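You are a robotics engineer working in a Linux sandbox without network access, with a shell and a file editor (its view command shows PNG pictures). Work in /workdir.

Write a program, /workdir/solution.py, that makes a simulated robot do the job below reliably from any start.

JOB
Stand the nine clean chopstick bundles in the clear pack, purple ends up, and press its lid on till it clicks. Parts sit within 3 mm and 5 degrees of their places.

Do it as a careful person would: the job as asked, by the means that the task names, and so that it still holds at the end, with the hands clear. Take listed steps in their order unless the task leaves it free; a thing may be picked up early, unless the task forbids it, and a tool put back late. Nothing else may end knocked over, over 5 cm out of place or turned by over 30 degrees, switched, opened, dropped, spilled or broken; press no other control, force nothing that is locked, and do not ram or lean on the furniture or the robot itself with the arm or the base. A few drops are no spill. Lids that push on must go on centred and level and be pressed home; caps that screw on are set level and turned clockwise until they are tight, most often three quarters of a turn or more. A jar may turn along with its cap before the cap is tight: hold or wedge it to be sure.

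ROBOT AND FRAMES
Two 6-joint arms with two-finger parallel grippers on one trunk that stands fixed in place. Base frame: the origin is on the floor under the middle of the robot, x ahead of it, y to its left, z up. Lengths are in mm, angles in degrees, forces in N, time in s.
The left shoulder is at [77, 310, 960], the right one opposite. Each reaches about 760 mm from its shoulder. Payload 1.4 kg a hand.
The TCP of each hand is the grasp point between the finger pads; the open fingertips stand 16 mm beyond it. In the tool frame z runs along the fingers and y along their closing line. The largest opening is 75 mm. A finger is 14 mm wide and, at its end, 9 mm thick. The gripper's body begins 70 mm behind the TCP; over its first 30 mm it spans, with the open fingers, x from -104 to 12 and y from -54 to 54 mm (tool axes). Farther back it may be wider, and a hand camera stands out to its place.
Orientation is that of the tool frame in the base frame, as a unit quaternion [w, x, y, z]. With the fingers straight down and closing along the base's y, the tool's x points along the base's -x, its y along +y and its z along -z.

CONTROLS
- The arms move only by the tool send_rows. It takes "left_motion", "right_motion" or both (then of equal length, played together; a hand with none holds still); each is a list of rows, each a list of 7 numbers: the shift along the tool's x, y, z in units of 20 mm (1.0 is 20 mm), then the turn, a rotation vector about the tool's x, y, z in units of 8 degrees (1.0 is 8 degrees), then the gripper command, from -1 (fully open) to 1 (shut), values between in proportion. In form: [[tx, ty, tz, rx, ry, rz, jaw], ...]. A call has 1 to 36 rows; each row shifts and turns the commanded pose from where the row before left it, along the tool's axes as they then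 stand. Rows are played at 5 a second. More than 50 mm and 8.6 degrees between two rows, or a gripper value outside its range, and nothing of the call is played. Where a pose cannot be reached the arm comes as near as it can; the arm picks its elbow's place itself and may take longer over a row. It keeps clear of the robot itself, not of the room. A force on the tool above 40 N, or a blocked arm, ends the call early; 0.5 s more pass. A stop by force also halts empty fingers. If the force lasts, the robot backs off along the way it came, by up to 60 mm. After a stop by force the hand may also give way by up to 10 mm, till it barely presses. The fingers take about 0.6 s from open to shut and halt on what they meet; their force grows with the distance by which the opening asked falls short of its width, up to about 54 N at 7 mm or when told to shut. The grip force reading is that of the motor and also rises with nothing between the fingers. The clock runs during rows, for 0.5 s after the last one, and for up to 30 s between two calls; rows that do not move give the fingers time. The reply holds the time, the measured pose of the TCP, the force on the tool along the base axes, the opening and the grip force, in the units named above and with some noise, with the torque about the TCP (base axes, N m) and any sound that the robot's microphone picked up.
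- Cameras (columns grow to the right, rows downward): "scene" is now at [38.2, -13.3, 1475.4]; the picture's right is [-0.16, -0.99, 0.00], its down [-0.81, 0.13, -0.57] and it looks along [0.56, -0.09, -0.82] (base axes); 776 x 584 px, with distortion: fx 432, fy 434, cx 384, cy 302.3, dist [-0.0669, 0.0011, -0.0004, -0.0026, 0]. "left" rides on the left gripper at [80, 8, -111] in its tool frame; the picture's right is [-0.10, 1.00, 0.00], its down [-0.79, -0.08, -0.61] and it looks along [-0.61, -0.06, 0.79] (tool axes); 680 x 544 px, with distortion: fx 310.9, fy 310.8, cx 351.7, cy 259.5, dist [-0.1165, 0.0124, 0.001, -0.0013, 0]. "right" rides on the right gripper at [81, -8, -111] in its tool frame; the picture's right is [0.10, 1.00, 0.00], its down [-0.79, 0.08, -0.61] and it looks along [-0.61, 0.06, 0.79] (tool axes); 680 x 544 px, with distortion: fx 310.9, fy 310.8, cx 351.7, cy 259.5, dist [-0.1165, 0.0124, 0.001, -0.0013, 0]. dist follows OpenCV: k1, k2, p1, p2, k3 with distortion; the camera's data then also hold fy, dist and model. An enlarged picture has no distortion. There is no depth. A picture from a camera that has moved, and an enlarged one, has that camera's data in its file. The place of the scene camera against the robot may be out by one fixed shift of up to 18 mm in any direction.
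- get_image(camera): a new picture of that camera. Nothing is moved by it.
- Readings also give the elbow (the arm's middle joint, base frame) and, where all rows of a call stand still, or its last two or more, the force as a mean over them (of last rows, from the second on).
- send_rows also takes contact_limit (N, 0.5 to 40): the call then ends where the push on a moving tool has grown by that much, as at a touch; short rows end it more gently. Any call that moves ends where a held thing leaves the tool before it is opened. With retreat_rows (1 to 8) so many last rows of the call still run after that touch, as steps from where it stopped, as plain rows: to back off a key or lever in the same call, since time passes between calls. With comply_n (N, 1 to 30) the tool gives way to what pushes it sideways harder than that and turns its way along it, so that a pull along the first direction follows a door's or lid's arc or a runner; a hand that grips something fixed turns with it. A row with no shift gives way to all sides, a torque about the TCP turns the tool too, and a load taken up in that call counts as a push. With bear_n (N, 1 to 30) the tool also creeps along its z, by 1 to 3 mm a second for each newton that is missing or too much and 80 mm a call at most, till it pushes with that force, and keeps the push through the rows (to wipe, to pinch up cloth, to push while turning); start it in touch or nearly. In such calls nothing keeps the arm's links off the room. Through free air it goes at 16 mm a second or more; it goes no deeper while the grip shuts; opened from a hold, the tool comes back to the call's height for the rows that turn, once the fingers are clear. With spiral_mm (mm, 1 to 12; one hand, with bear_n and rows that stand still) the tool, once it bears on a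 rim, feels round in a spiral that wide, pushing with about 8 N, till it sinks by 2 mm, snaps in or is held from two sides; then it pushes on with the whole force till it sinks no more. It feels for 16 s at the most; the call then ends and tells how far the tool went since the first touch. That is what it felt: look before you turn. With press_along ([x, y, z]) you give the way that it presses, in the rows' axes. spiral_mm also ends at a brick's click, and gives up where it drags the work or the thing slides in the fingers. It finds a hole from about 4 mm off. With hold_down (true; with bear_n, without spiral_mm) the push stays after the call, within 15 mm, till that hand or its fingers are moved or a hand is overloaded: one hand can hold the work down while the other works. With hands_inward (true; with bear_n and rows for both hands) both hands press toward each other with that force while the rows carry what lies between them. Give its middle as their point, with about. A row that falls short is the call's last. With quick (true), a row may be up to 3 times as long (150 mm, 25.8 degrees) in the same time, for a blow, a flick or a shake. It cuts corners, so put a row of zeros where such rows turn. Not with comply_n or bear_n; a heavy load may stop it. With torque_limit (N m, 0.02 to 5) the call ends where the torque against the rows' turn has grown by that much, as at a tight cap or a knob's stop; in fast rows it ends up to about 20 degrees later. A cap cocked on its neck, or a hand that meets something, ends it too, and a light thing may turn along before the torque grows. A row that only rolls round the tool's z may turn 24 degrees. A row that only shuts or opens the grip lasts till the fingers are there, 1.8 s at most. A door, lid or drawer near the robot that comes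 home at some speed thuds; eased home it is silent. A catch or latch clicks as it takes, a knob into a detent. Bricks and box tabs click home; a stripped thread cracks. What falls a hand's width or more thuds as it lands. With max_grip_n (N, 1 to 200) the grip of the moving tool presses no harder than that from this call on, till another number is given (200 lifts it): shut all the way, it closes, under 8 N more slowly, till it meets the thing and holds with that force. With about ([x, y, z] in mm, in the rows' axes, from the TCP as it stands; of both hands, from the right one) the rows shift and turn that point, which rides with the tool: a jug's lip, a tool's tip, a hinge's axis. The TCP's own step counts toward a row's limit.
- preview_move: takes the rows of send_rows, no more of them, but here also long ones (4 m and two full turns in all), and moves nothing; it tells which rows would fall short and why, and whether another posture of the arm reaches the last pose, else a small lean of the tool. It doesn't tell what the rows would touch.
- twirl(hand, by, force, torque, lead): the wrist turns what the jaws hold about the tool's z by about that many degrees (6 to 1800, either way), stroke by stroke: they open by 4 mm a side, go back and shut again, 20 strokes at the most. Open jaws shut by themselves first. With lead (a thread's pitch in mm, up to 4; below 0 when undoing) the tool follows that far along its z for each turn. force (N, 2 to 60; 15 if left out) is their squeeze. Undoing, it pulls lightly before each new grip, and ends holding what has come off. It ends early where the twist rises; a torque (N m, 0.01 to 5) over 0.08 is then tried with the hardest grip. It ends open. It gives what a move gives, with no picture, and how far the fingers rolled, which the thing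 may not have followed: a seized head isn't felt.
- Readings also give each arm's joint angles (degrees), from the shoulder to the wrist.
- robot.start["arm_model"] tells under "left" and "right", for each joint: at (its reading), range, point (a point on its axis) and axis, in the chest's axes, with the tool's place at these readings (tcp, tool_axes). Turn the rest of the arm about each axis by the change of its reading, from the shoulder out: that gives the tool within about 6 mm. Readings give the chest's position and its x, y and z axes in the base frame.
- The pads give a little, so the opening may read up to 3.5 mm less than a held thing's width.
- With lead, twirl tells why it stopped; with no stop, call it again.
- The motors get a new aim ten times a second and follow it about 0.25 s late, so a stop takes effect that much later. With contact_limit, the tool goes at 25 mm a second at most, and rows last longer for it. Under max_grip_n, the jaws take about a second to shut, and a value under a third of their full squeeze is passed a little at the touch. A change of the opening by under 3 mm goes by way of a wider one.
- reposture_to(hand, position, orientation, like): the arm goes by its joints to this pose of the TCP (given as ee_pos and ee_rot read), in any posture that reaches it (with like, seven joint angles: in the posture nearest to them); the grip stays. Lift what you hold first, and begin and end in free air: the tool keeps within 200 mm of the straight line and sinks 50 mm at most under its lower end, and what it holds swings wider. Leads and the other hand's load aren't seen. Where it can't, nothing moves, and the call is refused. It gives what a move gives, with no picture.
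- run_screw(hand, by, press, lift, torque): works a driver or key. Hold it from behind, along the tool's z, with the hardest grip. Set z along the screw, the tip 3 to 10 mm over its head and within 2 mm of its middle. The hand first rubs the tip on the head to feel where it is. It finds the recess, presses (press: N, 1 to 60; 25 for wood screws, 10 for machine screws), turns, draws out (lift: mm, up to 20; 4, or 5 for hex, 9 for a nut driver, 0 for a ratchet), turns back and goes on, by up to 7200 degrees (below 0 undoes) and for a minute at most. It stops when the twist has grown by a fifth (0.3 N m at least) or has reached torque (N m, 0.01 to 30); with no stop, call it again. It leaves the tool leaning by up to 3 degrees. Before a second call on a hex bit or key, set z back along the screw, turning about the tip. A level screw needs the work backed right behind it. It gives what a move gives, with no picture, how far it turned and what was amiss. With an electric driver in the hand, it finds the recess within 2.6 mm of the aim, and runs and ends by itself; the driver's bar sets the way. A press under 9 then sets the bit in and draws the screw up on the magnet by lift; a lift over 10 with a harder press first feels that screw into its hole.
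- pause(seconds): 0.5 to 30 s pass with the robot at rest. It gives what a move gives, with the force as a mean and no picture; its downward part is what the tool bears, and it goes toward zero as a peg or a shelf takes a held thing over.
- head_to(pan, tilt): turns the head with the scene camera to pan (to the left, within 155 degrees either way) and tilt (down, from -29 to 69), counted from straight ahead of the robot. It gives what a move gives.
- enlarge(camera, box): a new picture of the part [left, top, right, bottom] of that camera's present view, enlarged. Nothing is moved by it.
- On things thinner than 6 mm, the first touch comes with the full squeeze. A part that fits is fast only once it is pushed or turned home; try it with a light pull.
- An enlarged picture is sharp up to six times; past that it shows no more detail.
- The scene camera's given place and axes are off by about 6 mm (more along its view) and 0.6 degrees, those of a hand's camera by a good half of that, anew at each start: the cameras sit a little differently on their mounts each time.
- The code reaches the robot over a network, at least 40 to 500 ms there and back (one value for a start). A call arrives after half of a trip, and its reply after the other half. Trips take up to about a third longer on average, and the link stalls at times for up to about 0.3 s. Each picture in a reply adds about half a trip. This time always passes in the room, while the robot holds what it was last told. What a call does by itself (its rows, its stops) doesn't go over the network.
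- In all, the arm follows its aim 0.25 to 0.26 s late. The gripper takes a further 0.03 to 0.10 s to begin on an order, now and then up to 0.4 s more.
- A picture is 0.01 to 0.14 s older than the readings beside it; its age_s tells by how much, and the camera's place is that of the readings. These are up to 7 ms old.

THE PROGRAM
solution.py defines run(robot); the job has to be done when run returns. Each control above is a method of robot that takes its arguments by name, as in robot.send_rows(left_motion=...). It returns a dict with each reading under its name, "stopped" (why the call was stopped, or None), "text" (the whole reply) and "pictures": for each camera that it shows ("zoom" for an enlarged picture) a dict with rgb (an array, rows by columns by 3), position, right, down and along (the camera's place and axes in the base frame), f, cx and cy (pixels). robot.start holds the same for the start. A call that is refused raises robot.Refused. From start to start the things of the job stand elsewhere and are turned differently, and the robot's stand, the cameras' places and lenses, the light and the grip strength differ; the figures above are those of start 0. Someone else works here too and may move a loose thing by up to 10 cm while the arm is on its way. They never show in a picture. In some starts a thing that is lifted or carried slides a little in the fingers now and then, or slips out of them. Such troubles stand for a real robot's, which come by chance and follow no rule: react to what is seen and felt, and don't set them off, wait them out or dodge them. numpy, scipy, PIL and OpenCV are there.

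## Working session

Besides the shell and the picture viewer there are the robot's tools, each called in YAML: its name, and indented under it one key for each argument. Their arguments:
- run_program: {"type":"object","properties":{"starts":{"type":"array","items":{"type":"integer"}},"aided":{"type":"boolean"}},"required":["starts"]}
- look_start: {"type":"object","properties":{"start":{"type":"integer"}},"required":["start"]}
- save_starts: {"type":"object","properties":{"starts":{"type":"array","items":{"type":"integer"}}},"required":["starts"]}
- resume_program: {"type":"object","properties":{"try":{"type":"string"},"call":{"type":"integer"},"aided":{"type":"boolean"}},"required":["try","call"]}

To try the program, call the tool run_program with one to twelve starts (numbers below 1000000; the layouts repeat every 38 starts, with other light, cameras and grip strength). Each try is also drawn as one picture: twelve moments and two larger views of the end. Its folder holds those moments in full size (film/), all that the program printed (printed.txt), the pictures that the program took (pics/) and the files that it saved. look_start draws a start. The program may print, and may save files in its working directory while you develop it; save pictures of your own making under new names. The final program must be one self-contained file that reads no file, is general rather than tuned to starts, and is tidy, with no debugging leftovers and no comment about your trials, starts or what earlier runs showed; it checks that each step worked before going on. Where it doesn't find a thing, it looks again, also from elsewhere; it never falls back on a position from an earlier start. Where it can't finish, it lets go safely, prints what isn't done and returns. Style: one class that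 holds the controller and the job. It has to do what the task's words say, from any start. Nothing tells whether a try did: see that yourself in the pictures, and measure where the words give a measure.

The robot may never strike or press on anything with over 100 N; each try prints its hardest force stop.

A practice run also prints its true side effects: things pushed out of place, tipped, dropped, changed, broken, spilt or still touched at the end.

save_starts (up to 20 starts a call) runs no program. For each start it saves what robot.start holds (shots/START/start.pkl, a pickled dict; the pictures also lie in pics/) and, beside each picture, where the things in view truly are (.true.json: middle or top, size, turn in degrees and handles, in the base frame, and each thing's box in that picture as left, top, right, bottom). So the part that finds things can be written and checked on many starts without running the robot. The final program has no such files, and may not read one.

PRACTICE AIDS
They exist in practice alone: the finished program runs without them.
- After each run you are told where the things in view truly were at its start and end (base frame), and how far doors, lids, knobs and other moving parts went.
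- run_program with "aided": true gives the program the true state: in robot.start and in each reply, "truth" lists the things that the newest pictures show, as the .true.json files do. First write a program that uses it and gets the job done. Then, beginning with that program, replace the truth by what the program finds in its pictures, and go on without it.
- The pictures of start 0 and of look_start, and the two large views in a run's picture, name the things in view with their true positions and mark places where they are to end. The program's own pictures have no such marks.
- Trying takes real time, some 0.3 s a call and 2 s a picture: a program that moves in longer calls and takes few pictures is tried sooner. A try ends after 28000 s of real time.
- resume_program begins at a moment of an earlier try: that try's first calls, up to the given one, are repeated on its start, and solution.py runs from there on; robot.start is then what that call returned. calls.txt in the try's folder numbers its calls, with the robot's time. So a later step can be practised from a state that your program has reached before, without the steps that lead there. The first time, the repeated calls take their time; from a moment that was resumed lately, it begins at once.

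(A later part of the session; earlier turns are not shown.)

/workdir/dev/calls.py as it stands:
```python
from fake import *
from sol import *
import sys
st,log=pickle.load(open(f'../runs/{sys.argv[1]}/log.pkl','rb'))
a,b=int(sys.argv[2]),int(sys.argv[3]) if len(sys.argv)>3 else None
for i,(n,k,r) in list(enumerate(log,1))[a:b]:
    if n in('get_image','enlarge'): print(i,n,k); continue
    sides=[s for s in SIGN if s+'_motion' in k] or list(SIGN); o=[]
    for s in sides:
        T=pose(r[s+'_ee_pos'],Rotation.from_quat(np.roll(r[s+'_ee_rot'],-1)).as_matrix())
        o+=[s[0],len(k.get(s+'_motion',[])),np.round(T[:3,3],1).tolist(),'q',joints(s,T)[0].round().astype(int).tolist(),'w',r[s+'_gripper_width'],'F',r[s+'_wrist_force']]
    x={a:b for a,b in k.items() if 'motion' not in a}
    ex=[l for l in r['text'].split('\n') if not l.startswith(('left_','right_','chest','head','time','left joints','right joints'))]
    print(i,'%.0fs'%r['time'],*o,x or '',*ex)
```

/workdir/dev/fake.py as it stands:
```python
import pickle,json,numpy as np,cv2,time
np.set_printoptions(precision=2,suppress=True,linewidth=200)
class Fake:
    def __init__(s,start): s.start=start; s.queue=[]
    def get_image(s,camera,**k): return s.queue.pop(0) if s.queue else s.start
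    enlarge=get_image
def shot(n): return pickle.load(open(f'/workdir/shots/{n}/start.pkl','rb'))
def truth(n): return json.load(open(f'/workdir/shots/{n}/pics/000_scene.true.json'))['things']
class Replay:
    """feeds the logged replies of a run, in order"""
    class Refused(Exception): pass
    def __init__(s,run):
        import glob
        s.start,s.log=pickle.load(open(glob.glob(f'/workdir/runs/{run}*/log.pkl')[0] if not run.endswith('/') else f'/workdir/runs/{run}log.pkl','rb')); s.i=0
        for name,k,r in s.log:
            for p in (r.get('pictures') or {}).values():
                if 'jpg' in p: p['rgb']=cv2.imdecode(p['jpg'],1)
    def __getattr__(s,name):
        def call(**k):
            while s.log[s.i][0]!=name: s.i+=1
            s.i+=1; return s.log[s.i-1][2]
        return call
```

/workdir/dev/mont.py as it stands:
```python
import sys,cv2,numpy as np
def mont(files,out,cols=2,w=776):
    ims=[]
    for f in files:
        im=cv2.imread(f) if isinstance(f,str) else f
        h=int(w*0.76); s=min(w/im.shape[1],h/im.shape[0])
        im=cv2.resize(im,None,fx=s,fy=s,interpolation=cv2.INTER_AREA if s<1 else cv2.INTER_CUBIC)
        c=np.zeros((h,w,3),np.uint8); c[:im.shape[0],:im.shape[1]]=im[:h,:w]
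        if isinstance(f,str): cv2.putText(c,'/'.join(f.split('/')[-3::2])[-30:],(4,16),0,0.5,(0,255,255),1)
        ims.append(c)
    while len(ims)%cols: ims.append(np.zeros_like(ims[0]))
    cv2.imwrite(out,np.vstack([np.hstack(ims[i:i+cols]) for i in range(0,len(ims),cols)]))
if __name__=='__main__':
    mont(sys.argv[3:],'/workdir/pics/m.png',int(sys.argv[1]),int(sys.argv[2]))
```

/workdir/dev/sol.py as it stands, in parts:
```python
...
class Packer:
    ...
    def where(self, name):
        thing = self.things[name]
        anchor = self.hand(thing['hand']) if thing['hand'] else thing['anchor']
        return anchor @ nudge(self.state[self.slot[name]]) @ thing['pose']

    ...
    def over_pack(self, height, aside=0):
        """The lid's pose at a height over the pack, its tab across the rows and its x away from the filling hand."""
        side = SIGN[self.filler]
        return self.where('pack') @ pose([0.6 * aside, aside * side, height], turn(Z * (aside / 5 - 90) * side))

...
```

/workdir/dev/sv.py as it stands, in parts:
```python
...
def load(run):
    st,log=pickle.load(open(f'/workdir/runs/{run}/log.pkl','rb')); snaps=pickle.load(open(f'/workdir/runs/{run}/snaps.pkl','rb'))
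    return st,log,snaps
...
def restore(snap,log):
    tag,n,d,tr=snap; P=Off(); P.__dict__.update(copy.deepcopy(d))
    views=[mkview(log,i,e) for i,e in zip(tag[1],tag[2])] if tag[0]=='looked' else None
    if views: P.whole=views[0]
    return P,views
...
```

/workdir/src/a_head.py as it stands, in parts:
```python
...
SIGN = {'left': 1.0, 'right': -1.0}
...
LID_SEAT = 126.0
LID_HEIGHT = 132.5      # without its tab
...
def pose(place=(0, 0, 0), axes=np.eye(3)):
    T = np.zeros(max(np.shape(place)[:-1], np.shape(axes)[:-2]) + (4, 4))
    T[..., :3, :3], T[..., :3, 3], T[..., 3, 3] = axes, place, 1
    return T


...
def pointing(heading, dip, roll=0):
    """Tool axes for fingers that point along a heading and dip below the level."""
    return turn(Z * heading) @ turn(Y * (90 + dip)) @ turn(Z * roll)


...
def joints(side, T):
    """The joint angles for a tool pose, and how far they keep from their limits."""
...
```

```bash
cd /workdir; awk '$1>=235 && $1<=400' runs/031_start172/notes.txt | cut -c1-200; cd dev; python3 calls.py 031_start172 250 264 | cut -c1-260;  python3 calls.py 031_start172 340 362 | cut -c1-260
```

```text
235 measure ['left', 'scene'] bundle 0 ba8 bo9 cu6 fo9 moved [-1.7  1.4 -1.   0.6  1.   0. ]
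256 measure ['right'] ck:|2:998|7:|8:999|9:99|id:895
262 >>> Setback: the bundle slipped out of the fingers.
272 measure ['left'] ck:9|2:99|7:999|9:9|id:99
274 measure ['left'] ck:9|2:|7:799|9:|id:993
276 measure ['left'] ck:9|2:8|7:|9:9|id:996
278 measure ['left'] ck:9|2:99|7:|9:9|id:994
282 measure ['right'] ck:9|2:799|7:|9:99|id:99
284 measure ['right'] ck:9|2:999|7:|9:999|id:995
286 measure ['right'] ck:9|2:999|7:|9:|id:894
288 measure ['right'] ck:9|2:99|7:|9:|id:995
289 measure ['scene', 'left', 'left', 'left', 'left', 'right', 'right', 'right', 'right'] bundle 0 ba5 cu6 si5 moved [ 0.   1.  -2.3 -0.6 -0.1 -0. ]
289     lid lid [259.7  -8.4  -0.3] z [ -0.  -0. 100.]
289     bundle 0 bundle [ 156.2 -244.1   11.9] z [99. 16. -0.]
289     bundle 6 spoilt [  50.2 -170.    12.3] z [-100.   -1.    0.]
289 surveyed 4 + 5
292 measure ['right'] ck:|2:|7:|9:99|id:795|0:978
302 measure ['left', 'scene'] bundle 0 ba8 cu5 to0 moved [-0.9 -0.1 -0.3  0.3 -0.1 -0.1]
302 measure ['left', 'scene'] bundle 0 ba9 cu8 to1 moved [ 3.7 -0.   0.1  0.2 -2.9 -0.1]
312 measure ['left', 'scene'] bundle 0 ba5 bo9 cu6 fo9 moved [-5.8 -1.7  0.2  0.1  3.2 -0.5]
332 measure ['left'] ck:|2:|7:999|9:|id:893
341 measure ['right', 'scene'] bundle 7 ba8 cu5 moved [-2.3 -0.1 -0.5  0.3 -1.  -0.1]
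341 measure ['right', 'scene'] bundle 7 ba9 cu5 moved [-5.6 -0.  -0.9  0.5  1.1 -0.1]
350 measure ['left', 'scene'] bundle 7 ba8 bo4 cu8 to9 moved [ 0.8  5.9  3.7 -0.5  0.4 -0. ]
359 measure ['left', 'scene'] bundle 7 ba8 bo9 cu8 fo9 moved [-0.2  1.6 -0.4  0.4  0.2 -0. ]
360 >>> Setback: the bundle slipped out of the fingers.
370 measure ['left'] ck:9|2:99|9:9|id:99
372 measure ['left'] ck:9|2:|9:|id:994
374 measure ['left'] ck:8|2:8|9:9|id:995
376 measure ['left'] ck:9|2:9|9:9|id:994
380 measure ['right'] ck:9|2:899|9:99|id:99
382 measure ['right'] ck:9|2:999|9:999|id:994
384 measure ['right'] ck:8|2:999|9:|id:894
386 measure ['right'] ck:9|2:998|9:|id:995
387 measure ['scene', 'left', 'left', 'left', 'left', 'right', 'right', 'right', 'right'] bundle 0 ba3 cu7 si5 moved [-2.3  2.3  0.9 -0.1 -3.2 -2.9]
387     lid lid [259.7  -8.3  -0.4] z [ -0.  -0. 100.]
387     bundle 0 bundle [-36.4 229.6   7.8] z [-18.  98.   2.]
387     bundle 6 spoilt [  50.3 -170.    12.3] z [-100.   -1.    0.]
387 surveyed 3 + 6
390 measure ['right'] ck:|2:|9:99|id:892|0:
251 588s l 3 [421.5, -68.8, 1054.1] q [-30, 20, 102, -20, -61, 8] w 45.1 F [-1.2, -0.4, -0.1] 
252 594s l 25 [252.8, 484.7, 1035.4] q [46, -11, 102, 66, -5, 7] w 45.1 F [0.2, -0.1, 0.8] 
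253 enlarge {'camera': 'scene', 'box': [351, 203, 480, 300]}
254 598s r 3 [238.8, -490.8, 1040.4] q [-47, -12, 102, 68, 3, -9] w 37.1 F [0.0, -0.1, 0.0] 
255 602s r 15 [478.2, -384.8, 829.1] q [-11, 39, 87, 43, 1, -8] w 37.1 F [-1.9, 1.0, 0.3] 
256 get_image {'camera': 'right'}
257 604s r 4 [486.3, -385.5, 798.8] q [-11, 42, 89, 36, 2, -8] w 37.1 F [0.4, 0.0, 0.3] 
258 605s r 1 [481.6, -385.7, 791.9] q [-11, 42, 90, 35, 2, -8] w 37.1 F [-0.5, 1.0, 0.1] 
259 606s r 4 [480.5, -384.8, 765.8] q [-11, 45, 91, 32, 2, -8] w 37.1 F [0.2, 0.5, 0.3] 
260 608s r 3 [481.1, -384.5, 765.1] q [-11, 45, 91, 31, 2, -8] w 24.8 F [0.2, -0.6, 2.5] 
261 609s r 4 [473.9, -382.7, 814.7] q [-11, 40, 88, 42, 2, -8] w 24.8 F [-1.0, 0.0, -0.4] 
262 618s r 28 [626.2, -258.5, 1078.7] q [7, 30, 60, 34, -9, 2] w 0.0 F [-0.4, -0.1, -0.1]  heard: thud stopped in row 12 (right hand): the held thing left the tool; the commanded pose is now the measured one
263 619s l 0 [252.9, 484.8, 1036.2] q [46, -11, 102, 66, -5, 7] w 45.1 F [-0.2, -0.6, -0.8] r 0 [626.1, -259.4, 1077.8] q [7, 30, 61, 34, -9, 2] w 0.0 F [0.1, -0.6, 0.4] {'hand': 'left', 'position': [252.8, 484.9, 1036.2], 'like': [-46.0, -11.1, 0.0, 102.1, 66
264 620s l 3 [253.0, 484.7, 1036.2] q [46, -11, 102, 66, -5, 7] w 45.1 F [0.4, 0.4, 0.4] 
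341 get_image {'camera': 'right'}
342 830s r 5 [471.7, 82.4, 986.4] q [55, 34, 113, -61, -55, 46] w 59.6 F [-1.7, -0.9, 0.5] 
343 832s r 3 [472.4, 81.4, 984.4] q [55, 35, 113, -61, -55, 45] w 23.8 F [-1.6, -0.4, 0.1] 
344 834s l 3 [487.1, 134.6, 937.9] q [-3, 34, 86, 54, -40, -99] w 54.8 F [0.9, -0.2, -0.7] 
345 835s l 3 [486.3, 167.6, 978.0] q [1, 33, 78, 66, -40, -94] w 54.8 F [-1.3, -0.6, -0.4] 
346 840s l 22 [252.2, 484.8, 1037.6] q [46, -11, 101, 67, -6, 7] w 54.8 F [0.5, 0.3, 0.0] 
347 847s r 26 [486.6, 50.3, 1085.4] q [21, 39, 72, 5, 66, 86] w 23.8 F [-1.3, 0.4, -1.1] 
348 enlarge {'camera': 'scene', 'box': [195, 167, 373, 301]}
349 854s l 32 [320.0, 119.8, 1124.2] q [-6, -21, 157, -81, -75, 34] w 59.8 F [-1.1, -0.4, 0.0] 
350 get_image {'camera': 'left'}
351 858s l 5 [320.1, 69.9, 1133.3] q [-18, -23, 152, -60, -64, 48] w 59.8 F [-1.0, 0.1, -0.5] 
352 859s l 1 [323.0, 70.0, 1136.8] q [-18, -22, 151, -61, -64, 48] w 59.8 F [-0.9, 0.5, -0.2] 
353 860s l 3 [323.8, 70.7, 1136.4] q [-18, -22, 151, -61, -64, 48] w 23.8 F [-1.3, 0.9, 0.1] 
354 862s r 3 [487.4, 50.1, 1085.8] q [21, 39, 72, 4, 67, 87] w 54.7 F [0.0, -0.4, 0.7] 
355 863s r 3 [490.7, -2.9, 1089.1] q [15, 37, 74, 13, 72, 79] w 54.7 F [-0.8, 0.0, -0.8] 
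356 869s r 23 [240.7, -493.5, 1039.1] q [-48, -11, 102, 67, 4, -9] w 54.7 F [0.2, 0.0, 0.3] 
357 873s l 16 [445.3, -1.8, 1151.2] q [-21, 11, 91, 0, -61, 9] w 23.8 F [-0.8, 1.5, -0.8] 
358 enlarge {'camera': 'scene', 'box': [245, 122, 456, 281]}
359 get_image {'camera': 'left'}
360 877s l 5 [386.3, -8.0, 1151.6] q [-25, 0, 104, -3, -58, 7] w 0.2 F [1.2, -0.5, 0.4]  heard: thud
361 878s l 0 [386.7, -7.7, 1150.6] q [-25, 0, 104, -3, -58, 7] w 0.2 F [0.2, 0.0, -0.7] r 0 [240.8, -493.1, 1038.8] q [-48, -11, 102, 67, 4, -9] w 54.7 F [0.5, -0.5, -0.6] {'hand': 'left', 'position': [386.3, -8.0, 1151.6], 'like': [25.5, -0.3, 0.0, 103.6, -2.
362 880s l 3 [386.7, -7.8, 1150.6] q [-25, 0, 104, -3, -58, 7] w 37.8 F [0.2, 0.2, 0.3] 
```

View /workdir/runs/031_start172/film.png

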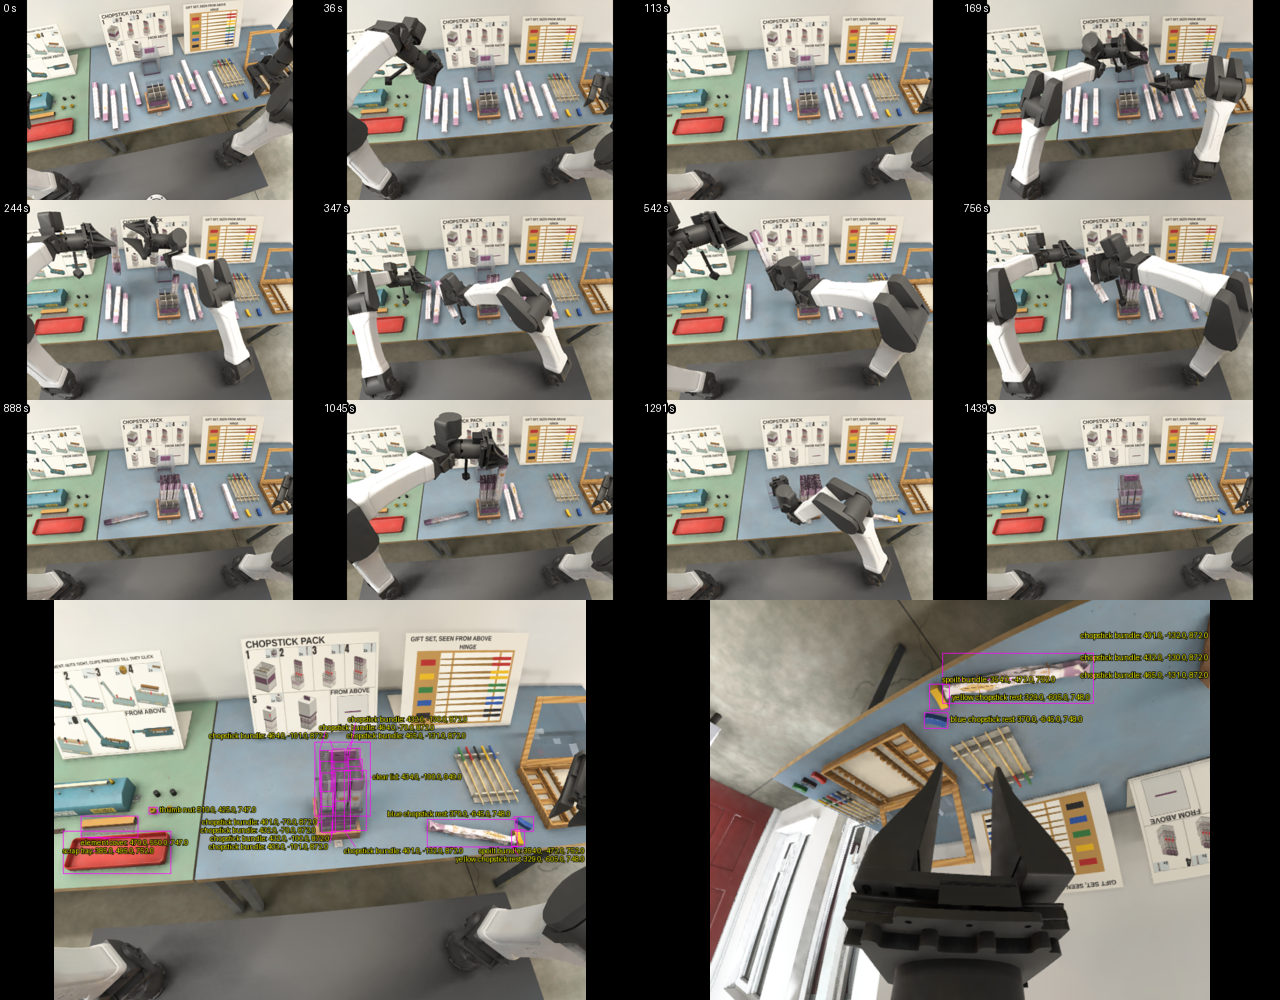

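```bash
cd /workdir; awk '$1>=388' runs/031_start172/notes.txt | cut -c1-200; cd dev; python3 calls.py 031_start172 386 400 | cut -c1-200;  python3 calls.py 031_start172 434 452 | cut -c1-200; python3 calls.py 031_start172 480 545 | cut -c1-200
```

```text
390 measure ['right'] ck:|2:|9:99|id:892|0:
403 measure ['left', 'scene'] bundle 9 ba9 cu7 moved [-3.6  0.5 -1.5 -1.  -3.5 -0.2]
412 measure ['left', 'scene'] bundle 9 ba8 bo9 cu9 fo9 moved [-0.3 -3.6 -4.6 -1.8  0.1 -0.1]
434 measure ['right'] ck:|2:|id:|0:429
446 measure ['left', 'scene'] bundle 0 ba9 cu4 to9 moved [ 0.2 -1.3 -3.2 -2.1  0.2  0.1]
454 measure ['left', 'scene'] bundle 0 ba7 bo9 cu8 fo9 moved [-0.2  0.7 -1.6  0.2  0.2  0. ]
474 measure ['right'] ck:|2:89|id:69
484 measure ['left', 'scene'] bundle 2 ba7 cu0 to0 moved [-5.2  3.2 -0.7 -1.9 -2.7 -0. ]
484 measure ['left', 'scene'] bundle 2 ba8 cu3 to0 moved [-6.3  3.4 10.8 -2.1 -2.4 -0. ]
493 measure ['left', 'scene'] bundle 2 ba5 bo9 cu6 fo9 moved [ 0.4 -0.6  1.7 -0.1 -0.2 -0. ]
512 measure ['left'] lid fa9 ne9 ta3 moved [ 0.1  0.   0.  -0.   0.  -0. ]
516 measure ['right'] lid ta9 moved [ 0.9 -3.3 -1.2  0.   0.  -0.3]
529 measure ['left'] lid fa8 ne9 ta5 moved [-3.5  3.4 -0.1  0.   0.1 -0.4]
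532 measure ['left'] lid ta8 moved [ 0.  -1.6 -0.7  0.   0.  -1.7]
540 measure ['left', 'scene'] lid ne9 ta6 moved [ 3.2 -3.1 -0.3 -1.1 -0.   0.2]
560 measure ['scene'] lid ne9 ta9 moved [ 0.   0.8  0.8  0.2 -0.5 -0.1]
607 measure ['scene'] lid ne9 ta9 moved [-0.  -0.2 -2.8 -0.1 -0.1 -0.5]
607 >>> Done: nine bundles stand in the pack and the lid has clicked home.
387 947s r 17 [240.7, -493.4, 1039.7] q [-48, -12, 102, 67, 4, -9] w 5.1 F [0.8, 0.2, 0.3] 
388 979s r 3 [239.6, -493.2, 1038.9] q [-48, -12, 102, 67, 4, -9] w 37.7 F [0.9, 0.0, 0.4] 
389 983s r 15 [478.0, -479.8, 828.4] q [-23, 44, 77, 46, 3, -18] w 37.7 F [-1.0, -0.1, 0.4] 
390 get_image {'camera': 'right'}
391 985s r 4 [479.2, -479.7, 799.7] q [-23, 46, 80, 41, 3, -19] w 37.7 F [0.7, -0.4, 1.0] 
392 986s r 1 [476.4, -477.1, 790.3] q [-22, 48, 80, 41, 3, -18] w 37.7 F [-0.6, 0.1, 0.6] 
393 987s r 1 [477.2, -476.8, 790.5] q [-22, 48, 80, 40, 3, -18] w 37.7 F [1.3, -1.3, -0.6] 
394 988s r 1 [478.7, -478.8, 790.8] q [-23, 48, 80, 40, 3, -18] w 37.7 F [1.2, -0.6, 0.3] 
395 989s r 4 [480.4, -478.4, 771.2] q [-23, 50, 82, 36, 3, -18] w 37.7 F [0.0, 0.5, 1.1] 
396 990s r 1 [477.2, -478.0, 765.5] q [-23, 50, 82, 36, 3, -18] w 37.7 F [-0.4, 0.1, 0.8] 
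397 992s r 3 [476.3, -477.8, 764.8] q [-23, 50, 83, 35, 3, -18] w 24.7 F [-1.0, 1.6, 1.6] 
398 993s r 4 [471.0, -474.6, 815.2] q [-22, 45, 78, 46, 3, -18] w 24.7 F [0.3, 0.1, -1.1] 
399 999s r 22 [481.7, -335.1, 925.7] q [-26, 37, 89, 55, 50, 71] w 24.7 F [0.9, -0.6, -0.8] 
400 enlarge {'camera': 'scene', 'box': [454, 145, 584, 243]}
435 1089s r 4 [390.8, 137.1, 797.6] q [47, 52, 76, 22, 28, -43] w 37.8 F [0.0, -1.0, -0.3] 
436 1090s r 1 [389.8, 136.3, 790.4] q [47, 53, 76, 22, 28, -43] w 37.8 F [-1.0, 0.6, 0.9] 
437 1091s r 1 [392.3, 138.9, 791.5] q [47, 53, 77, 20, 29, -43] w 37.8 F [-0.4, 0.3, 0.6] 
438 1092s r 1 [391.7, 138.0, 790.3] q [47, 53, 77, 20, 29, -43] w 37.8 F [0.1, 0.6, 0.7] 
439 1093s r 3 [391.3, 139.4, 773.2] q [47, 55, 77, 18, 29, -42] w 37.8 F [-0.1, -1.8, -0.1] 
440 1094s r 1 [391.2, 139.9, 767.5] q [47, 56, 77, 17, 29, -43] w 37.8 F [0.8, -0.4, 2.7] 
441 1096s r 3 [391.1, 139.8, 767.5] q [47, 56, 77, 17, 29, -42] w 23.9 F [0.3, 0.4, 2.0] 
442 1097s r 4 [386.0, 133.7, 813.0] q [47, 51, 75, 27, 29, -43] w 23.9 F [-0.4, 0.0, -0.4] 
443 1105s r 27 [470.9, 61.0, 1084.0] q [24, 34, 89, -29, 61, 86] w 23.9 F [0.5, 0.5, -0.5] 
444 enlarge {'camera': 'scene', 'box': [186, 94, 330, 202]}
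445 1112s l 29 [532.2, 184.8, 1073.0] q [7, 35, 102, -61, -74, -106] w 60.0 F [-1.3, 0.3, -0.1] 
446 get_image {'camera': 'left'}
447 1116s l 5 [546.7, 129.1, 1077.3] q [0, 36, 98, -56, -67, -103] w 60.0 F [-1.6, 0.5, 0.3] 
448 1117s l 3 [547.2, 128.9, 1077.9] q [0, 36, 98, -56, -67, -103] w 24.0 F [0.3, -0.1, 1.1] 
449 1119s r 3 [470.6, 60.1, 1085.4] q [23, 34, 89, -29, 61, 87] w 54.9 F [0.6, 0.6, 0.4] 
450 1120s r 3 [465.6, 5.6, 1089.7] q [17, 28, 96, -30, 67, 85] w 54.9 F [-0.4, 0.7, -0.9] 
451 1126s r 24 [239.5, -492.2, 1038.9] q [-48, -11, 102, 68, 4, -9] w 54.9 F [0.2, 0.2, -0.8] 
452 1131s l 24 [451.7, -3.1, 1144.5] q [-21, 13, 88, 4, -61, 11] w 24.0 F [1.1, -0.6, -0.9] 
481 1190s r 28 [388.3, 52.8, 933.2] q [47, 23, 92, 29, -7, 32] w 24.7 F [-0.6, 0.8, 0.1] 
482 enlarge {'camera': 'scene', 'box': [226, 121, 359, 221]}
483 1195s l 20 [541.6, 145.1, 1047.4] q [1, 38, 68, 32, -74, -12] w 59.8 F [-0.3, 0.4, 0.9] 
484 get_image {'camera': 'left'}
485 1201s l 6 [563.0, 86.7, 1033.9] q [-6, 46, 60, 23, -72, -23] w 59.8 F [-2.3, 0.6, -0.7] 
486 1202s l 1 [566.9, 87.6, 1030.7] q [-6, 47, 59, 24, -71, -23] w 59.8 F [-1.3, -0.3, -0.6] 
487 1203s l 3 [567.6, 87.1, 1030.0] q [-6, 47, 59, 23, -71, -23] w 24.1 F [-1.1, -0.7, 0.0] 
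488 1205s r 3 [387.9, 51.8, 931.8] q [47, 23, 92, 29, -7, 32] w 54.6 F [0.2, -1.4, 0.1] 
489 1206s r 3 [363.5, 35.3, 967.7] q [48, 17, 93, 36, -8, 32] w 54.6 F [-0.6, 0.6, -0.7] 
490 1213s r 23 [239.8, -494.8, 1043.7] q [-48, -12, 101, 67, 3, -9] w 54.6 F [0.9, 0.2, 0.5] 
491 1216s l 14 [451.9, -3.0, 1146.1] q [-21, 12, 90, 1, -61, 8] w 23.8 F [1.8, 0.3, 0.3] 
492 enlarge {'camera': 'scene', 'box': [243, 123, 458, 285]}
493 get_image {'camera': 'left'}
494 1221s l 5 [382.7, -6.7, 1154.0] q [-25, -1, 104, -2, -58, 8] w 23.8 F [0.9, -0.2, 0.1] 
495 1223s l 5 [383.5, -58.1, 1154.3] q [-31, 7, 95, -3, -58, 8] w 23.8 F [-0.9, 0.2, -0.4] 
496 1224s l 4 [387.3, -64.7, 1148.5] q [-32, 9, 94, -3, -58, 8] w 23.8 F [0.3, 1.6, 1.0] 
497 1226s l 3 [390.2, -67.3, 1144.4] q [-32, 10, 94, -4, -58, 8] w 23.8 F [-0.9, -0.7, -0.3] 
498 1227s l 2 [392.2, -68.5, 1145.1] q [-32, 10, 94, -5, -59, 8] w 23.8 F [0.3, 0.4, -0.1] 
499 1228s l 2 [391.1, -68.1, 1135.8] q [-32, 10, 96, -6, -58, 7] w 23.8 F [0.7, 0.8, 0.3] 
500 1229s l 2 [390.6, -67.7, 1130.1] q [-32, 10, 97, -7, -58, 8] w 23.8 F [0.6, 0.8, 0.2] 
501 1230s l 2 [390.8, -67.8, 1127.8] q [-32, 10, 98, -8, -58, 8] w 23.8 F [1.1, 0.0, 0.5] 
502 1231s l 2 [390.4, -67.3, 1121.1] q [-32, 10, 99, -10, -59, 7] w 23.8 F [-0.5, -0.7, -0.6] 
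503 1232s l 2 [389.5, -66.4, 1113.8] q [-32, 10, 101, -11, -58, 7] w 23.8 F [0.5, -0.6, 0.0] 
504 1235s l 9 [387.9, -64.9, 1094.6] q [-32, 10, 106, -16, -58, 7] w 23.8 F [-0.4, 0.1, -0.6] 
505 1237s l 7 [391.2, -67.6, 1039.6] q [-32, 15, 112, -26, -59, 8] w 23.8 F [0.8, -0.3, -0.3] 
506 1239s l 6 [391.6, -67.5, 1024.1] q [-32, 17, 114, -29, -59, 8] w 23.8 F [0.0, 0.3, -0.1] 
507 1240s l 3 [391.7, -67.3, 1023.4] q [-32, 17, 114, -29, -59, 8] w 45.0 F [-0.2, -0.2, 0.6] 
508 1242s l 3 [391.2, -39.1, 1056.6] q [-28, 11, 112, -19, -63, 10] w 45.0 F [-0.9, 0.7, 0.3] 
509 1247s l 25 [255.4, 486.8, 1031.5] q [46, -10, 102, 66, -5, 7] w 45.0 F [0.1, -0.1, -0.5] 
510 enlarge {'camera': 'scene', 'box': [333, 221, 462, 318]}
511 1253s l 22 [562.6, -31.7, 985.9] q [-32, 42, 56, 32, -4, -2] w 45.0 F [0.2, 0.0, 0.9] 
512 get_image {'camera': 'left'}
513 1260s l 23 [254.9, 488.4, 1034.9] q [46, -10, 101, 67, -4, 7] w 45.0 F [1.4, -0.2, -0.2] 
514 1262s r 3 [238.8, -493.8, 1041.7] q [-48, -12, 102, 67, 3, -9] w 55.9 F [-0.1, 0.7, 0.0] 
515 1268s r 28 [679.3, -114.9, 956.5] q [3, 62, 61, -30, 68, -2] w 55.9 F [-0.7, -1.6, -0.6] 
516 get_image {'camera': 'right'}
517 1271s r 5 [685.5, -109.8, 935.3] q [3, 65, 58, -31, 67, -2] w 55.9 F [-1.4, -0.9, 0.6] 
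518 1273s r 6 [685.8, -110.0, 915.3] q [3, 68, 59, -35, 67, -2] w 55.9 F [0.8, 0.2, 0.2] 
519 1275s r 5 [685.2, -109.8, 903.1] q [3, 69, 59, -36, 67, -2] w 55.9 F [-0.6, -0.6, 1.2] 
520 1277s r 3 [684.9, -110.0, 902.4] q [3, 69, 59, -37, 67, -1] w 2.8 F [-0.2, -0.8, 0.7] 
521 1279s r 7 [681.5, -110.2, 938.5] q [3, 64, 59, -29, 67, -2] w 2.8 F [0.2, -0.2, -0.9] 
522 1289s r 29 [496.2, 55.0, 942.6] q [48, 35, 117, -60, -33, 5] w 2.8 F [0.9, -0.3, -1.3] 
523 1290s r 3 [498.1, 52.8, 933.1] q [48, 38, 117, -67, -34, 6] w 2.8 F [0.6, 1.1, 0.1] 
524 1293s r 7 [497.9, 52.0, 908.6] q [48, 42, 117, -70, -34, 6] w 2.8 F [-0.3, -1.1, 0.6] 
525 1294s r 3 [498.5, 52.2, 908.7] q [48, 42, 117, -70, -33, 6] w 20.8 F [-0.5, -0.2, 0.0] 
526 1296s r 8 [498.4, 50.5, 965.0] q [47, 31, 116, -58, -33, 6] w 20.8 F [-0.5, 0.1, -0.9] 
527 1307s r 29 [238.2, -492.9, 1039.0] q [-47, -12, 102, 67, 3, -9] w 20.8 F [-0.1, 0.1, -0.2] 
528 1312s l 20 [427.8, 178.7, 981.3] q [-7, 3, 110, 33, -37, 39] w 45.0 F [-1.0, 0.5, 0.0] 
529 get_image {'camera': 'left'}
530 1315s l 3 [427.8, 178.6, 981.3] q [-7, 3, 110, 33, -37, 39] w 35.9 F [0.0, 0.0, 0.3] 
531 1321s l 24 [505.0, 45.9, 954.0] q [-43, 24, 113, -23, 53, -27] w 35.9 F [0.4, -1.5, 0.6] 
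532 get_image {'camera': 'left'}
533 1324s l 4 [503.8, 44.5, 933.3] q [-43, 26, 115, -28, 51, -26] w 35.9 F [-0.7, 0.0, 0.1] 
534 1326s l 6 [504.0, 42.6, 911.2] q [-43, 29, 116, -32, 51, -26] w 35.9 F [-0.1, -0.4, 0.1] 
535 1327s l 5 [502.3, 44.0, 899.4] q [-43, 31, 117, -35, 51, -26] w 35.9 F [0.3, 0.7, 0.9] 
536 1329s l 3 [502.2, 44.0, 898.7] q [-43, 31, 117, -35, 51, -26] w 3.0 F [-0.5, -0.3, 0.3] 
537 1331s l 7 [500.1, 46.0, 946.9] q [-43, 23, 113, -22, 51, -26] w 3.0 F [0.4, -0.2, -1.3] 
538 1336s l 22 [502.4, 25.4, 1177.4] q [-19, 16, 71, 21, -45, 10] w 3.0 F [0.9, 0.1, 0.4] 
539 get_image {'camera': 'left'}
540 enlarge {'camera': 'scene', 'box': [188, 49, 447, 244]}
541 1342s l 12 [419.9, -87.5, 1201.2] q [-33, 25, 54, 32, -56, 18] w 3.0 F [0.4, -0.2, -1.5] 
542 1344s l 3 [419.6, -89.4, 1198.6] q [-33, 25, 54, 32, -56, 18] w 3.0 F [-1.9, 0.7, -1.4] 
543 1345s l 2 [419.8, -91.7, 1195.6] q [-33, 26, 54, 32, -56, 18] w 3.0 F [0.2, -0.1, 0.1] 
544 1346s l 2 [421.7, -92.9, 1190.2] q [-33, 26, 54, 32, -56, 18] w 3.0 F [-0.5, -0.6, 0.3] 
545 1347s l 2 [423.4, -93.6, 1181.9] q [-33, 26, 57, 30, -56, 18] w 3.0 F [1.1, -0.5, 0.5] 
```

```bash
cd /workdir/dev; python3 calls.py 031_start172 470 482 | cut -c1-200; python3 mont.py 2 800 ../runs/031_start172/o_474.jpg ../runs/031_start172/o_484.jpg ../runs/031_start172/o_390.jpg ../runs/031_start172/o_512.jpg; ls ../runs/031_start172/film
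```

```text
471 enlarge {'camera': 'scene', 'box': [354, 219, 483, 317]}
472 1167s r 3 [239.2, -493.0, 1040.9] q [-48, -12, 101, 68, 4, -9] w 64.9 F [0.6, -0.5, 0.4] 
473 1171s r 16 [373.8, -229.3, 824.7] q [8, 28, 107, 49, -4, 55] w 64.9 F [-2.0, -0.6, 0.4] 
474 get_image {'camera': 'right'}
475 1174s r 4 [381.7, -226.8, 793.3] q [8, 32, 108, 42, -4, 56] w 64.9 F [0.3, 0.2, 0.5] 
476 1174s r 1 [377.0, -227.0, 787.6] q [9, 33, 109, 42, -4, 56] w 64.9 F [0.4, -0.2, 0.1] 
477 1176s r 4 [378.3, -226.8, 771.5] q [9, 35, 109, 39, -4, 56] w 64.6 F [-1.6, -1.5, 6.5] 
478 1177s r 1 [378.5, -226.7, 770.8] q [9, 35, 110, 38, -4, 56] w 64.5 F [-1.8, -0.5, 10.9] 
479 1179s r 3 [382.6, -223.5, 767.3] q [9, 36, 109, 37, -3, 56] w 24.7 F [0.0, 0.2, 9.0] 
480 1180s r 4 [370.1, -227.3, 809.3] q [9, 30, 107, 48, -4, 56] w 24.7 F [-0.8, 0.0, -1.3] 
481 1190s r 28 [388.3, 52.8, 933.2] q [47, 23, 92, 29, -7, 32] w 24.7 F [-0.6, 0.8, 0.1] 
482 enlarge {'camera': 'scene', 'box': [226, 121, 359, 221]}
00_0s.png
01_36s.png
02_113s.png
03_169s.png
04_244s.png
05_347s.png
06_542s.png
07_756s.png
08_888s.png
09_1045s.png
10_1291s.png
11_1439s.png
```

View /workdir/pics/m.png

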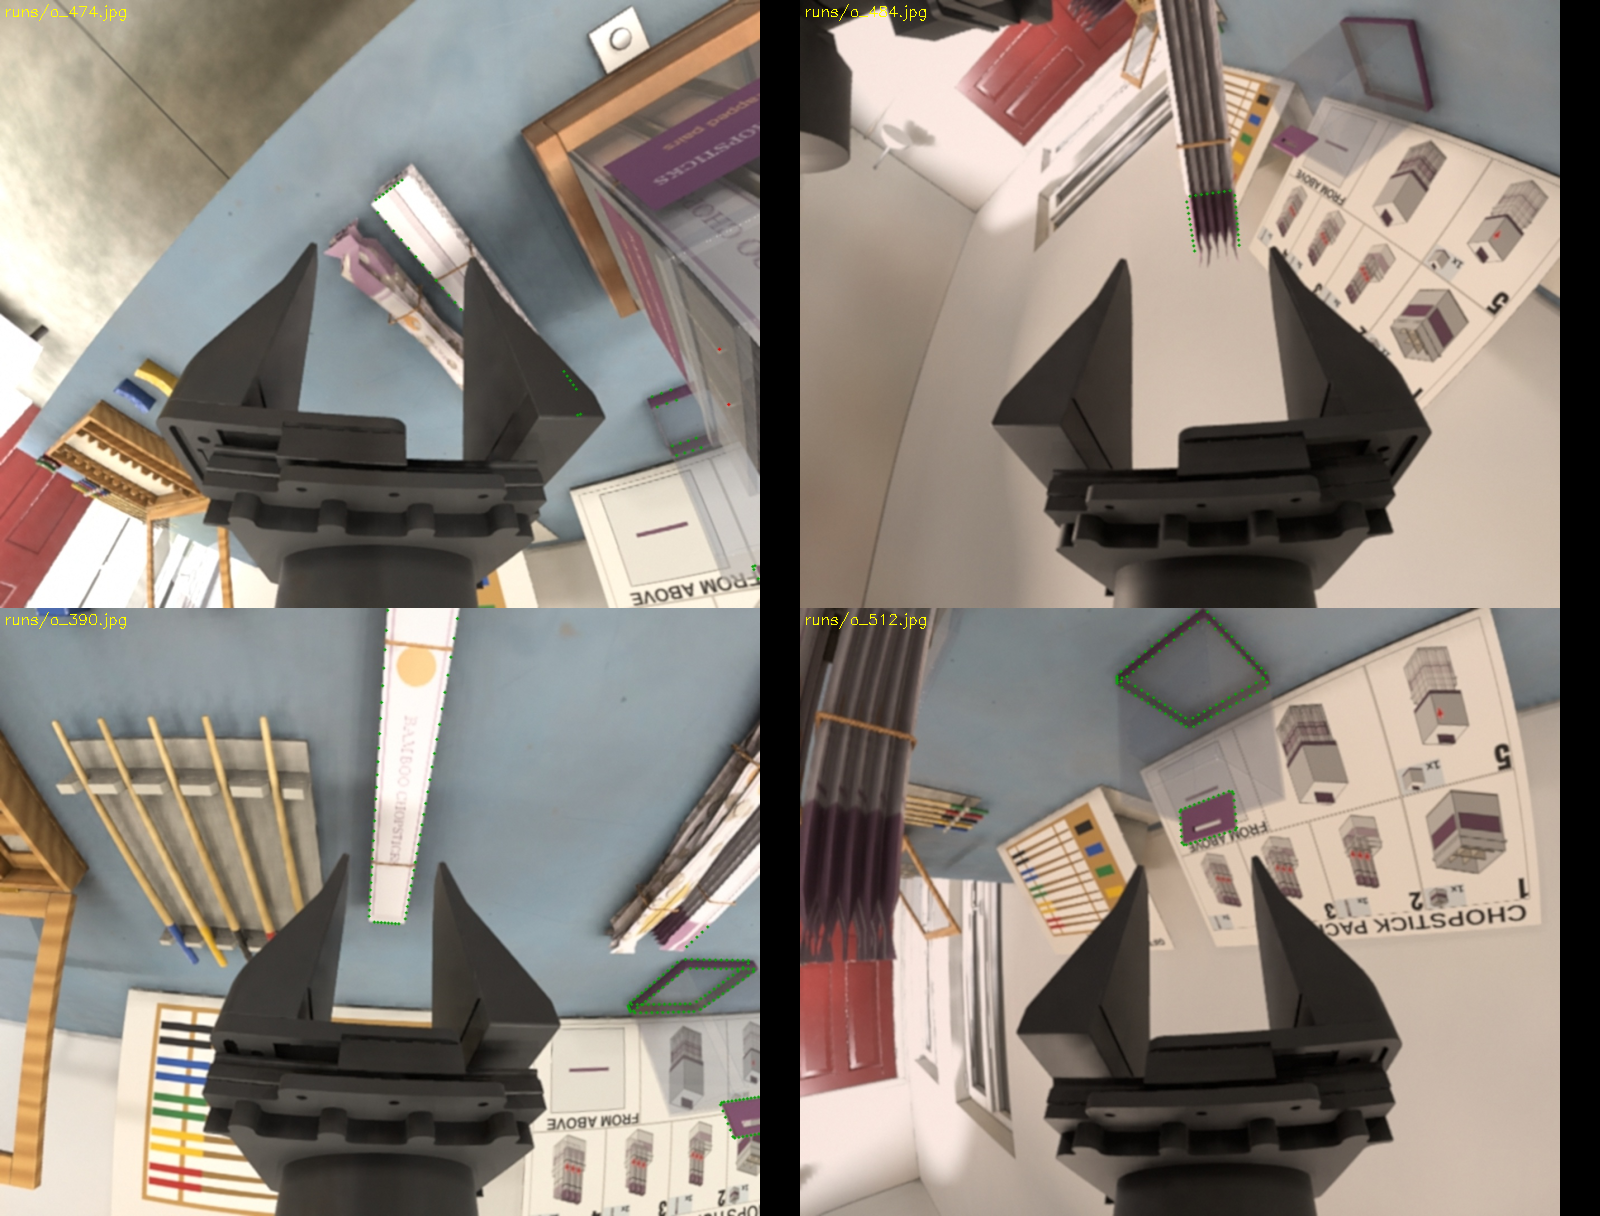

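```bash
cd /workdir/dev; export OMP_NUM_THREADS=1 OPENBLAS_NUM_THREADS=1; awk '$1>=570 && $1<=665' ../runs/031_start155/notes.txt | cut -c1-200; cat > pr.py <<'E'
from sv import *
st,log,snaps=load('031_start155'); P,_=restore(snaps[-1],log); print(P.where('pack')[:3,3],P.filler,P.tilt)
def table(P):
    top=P.over_pack(LID_SEAT + LID_HEIGHT)
    for side in SIGN:
        print(side)
        for dip in range(30,91,10):
            row=[]
            for heading in (-40,-30,-20,-10,0,10,20,30,40):
                T = top @ pose(axes=pointing(heading+180*(side!=P.filler), dip)) @ pose(Z * -16)
                row.append('%4d/%4d'%tuple(joints(side, pose([Z * -40, Z * 50]) @ T)[1]))
            print(dip,*row)
table(P)
E
python3 pr.py; for s in 158 170 172 177 184 165 186 157 160 163 164; do python3 - <<E
from sv import *
st,log,snaps=load('031_start$s'); P,_=restore(snaps[1],log)
c=[(i,k,r) for i,(n,k,r) in enumerate(log) if r.get('heard') and i>len(log)-60]
i,k,r=c[-1]; s='left' if 'left_motion' in k else 'right'
T=pose(r[s+'_ee_pos'],Rotation.from_quat(np.roll(r[s+'_ee_rot'],-1)).as_matrix())
print($s,P.where('pack')[:2,3].round(),P.filler,s,[(i,r['heard']) for i,k,r in c],'dir',T[:3,2].round(2),'F',r[s+'_wrist_force'],'max',max(r[s+'_wrist_force'][2] for n,k,r in log[-40:] if s+'_wrist_force' in r),joints(s,T)[1].round())
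E
done
```

```text
579 measure ['scene'] lid co9 ne9 ta8 moved [-0.6  0.3 -0.1  0.1 -0.1  0.1]
591 measure ['scene'] lid co9 ne9 ta8 moved [ 0.5  1.  -0.3  0.   0.   0.1]
605 measure ['scene'] lid co9 ne9 ta8 moved [-0.2  1.1 -0.4 -0.1  0.2  0. ]
622 measure ['scene'] lid co9 ne9 ta8 moved [-0.5 -0.2  0.  -0.1 -0.   0.1]
634 >>> Setback: no hand reaches over the lid.
642 measure ['left'] ck:|id:95
644 measure ['left'] ck:|id:77
646 measure ['left'] ck:|id:7
648 measure ['left'] ck:|id:75
652 measure ['right'] ck:|id:75
654 measure ['right'] ck:|id:6
656 measure ['right'] ck:|id:6
658 measure ['right'] ck:|id:75
659     bundle 5 spoilt [  49.2 -171.4   12.3] z [-100.   -0.    0.]
659 surveyed 0 + 9
660 measure ['scene'] lid co9 ne9 ta9 moved [-0.1  0.7 -8.7 -0.2  0.1  0.3]
660 >>> Setback: no hand reaches over the lid.
[493.05   6.39 740.16] right 8
left
30  -89/-123  -55/ -92  -15/ -55   24/ -15   33/  21   40/  40   49/  49   59/  59   67/  70
40  -79/-118  -51/ -92  -20/ -63   11/ -34   34/  -5   48/  19   55/  37   64/  45   69/  50
50  -71/-113  -49/ -93  -27/ -72   -4/ -51   17/ -31   32/ -13   41/   1   48/  13   52/  21
60  -64/-109  -50/ -95  -35/ -82  -20/ -68   -6/ -55    5/ -43   16/ -34   24/ -26   29/ -21
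70  -59/-105  -51/ -98  -44/ -91  -36/ -84  -30/ -78  -24/ -72  -19/ -67  -15/ -64  -12/ -61
80  -54/-100  -53/-100  -53/-100  -53/ -99  -53/ -99  -52/ -99  -52/ -99  -52/ -99  -52/ -99
90  -49/ -95  -56/-102  -63/-108  -69/-114  -75/-119  -80/-124  -84/-128  -87/-131  -90/-133
right
30   69/  69   59/  59   49/  49   40/  40   34/  17   22/ -20  -20/ -60  -60/ -97  -94/-129
40   68/  50   64/  45   56/  34   48/  14   33/ -10    6/ -38  -25/ -68  -56/ -97  -85/-123
50   51/  15   47/   7   40/  -3   30/ -18   11/ -36   -9/ -56  -32/ -77  -55/ -99  -77/-119
60   23/ -26   18/ -31   10/ -39    0/ -49  -12/ -60  -26/ -73  -41/ -87  -56/-101  -70/-115
70  -18/ -67  -21/ -69  -25/ -73  -30/ -78  -36/ -83  -43/ -90  -50/ -97  -57/-103  -65/-110
80  -59/-105  -59/-105  -59/-105  -59/-105  -59/-105  -59/-105  -60/-106  -60/-106  -60/-106
90  -96/-139  -94/-137  -91/-134  -87/-130  -82/-125  -76/-120  -69/-114  -63/-108  -56/-102
158 [388.  55.] right left [(469, 'snap')] dir [ 0.06 -0.71 -0.7 ] F [-1.6, 4.1, 14.2] max 25.1 37.0
170 [ 429. -103.] left right [(501, 'snap')] dir [ 0.32  0.61 -0.73] F [-4.3, -3.6, 19.0] max 23.6 45.0
172 [442. -95.] left right [(591, 'snap')] dir [ 0.33  0.68 -0.65] F [-2.7, -1.3, 15.1] max 22.8 52.0
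177 [ 431. -145.] left right [(585, 'snap')] dir [ 0.28  0.55 -0.78] F [-4.1, -2.7, 17.2] max 24.5 36.0
184 [489.  50.] right left [(518, 'snap')] dir [ 0.36 -0.76 -0.54] F [-0.1, -0.5, 13.6] max 17.9 53.0
165 [ 480. -103.] left right [(577, 'snap')] dir [ 0.29  0.65 -0.7 ] F [-1.2, -0.3, 15.1] max 23.2 42.0
186 [388. -93.] left right [(510, 'snap')] dir [ 0.02  0.76 -0.65] F [-0.1, -0.2, 14.9] max 23.9 31.0
157 [429. -93.] left right [(544, 'snap')] dir [ 0.37  0.69 -0.63] F [-3.4, -0.8, 19.2] max 25.0 56.0
160 [ 338. -102.] left right [(632, 'snap')] dir [-0.01  0.71 -0.7 ] F [-2.2, -4.9, 20.1] max 24.7 29.0
163 [441. -43.] left right [(494, 'snap')] dir [ 0.04  0.78 -0.62] F [-0.4, 0.1, 14.9] max 23.5 38.0
164 [ 376. -148.] left right [(468, 'snap')] dir [ 0.2   0.49 -0.85] F [-2.1, -2.8, 17.6] max 22.7 28.0
```

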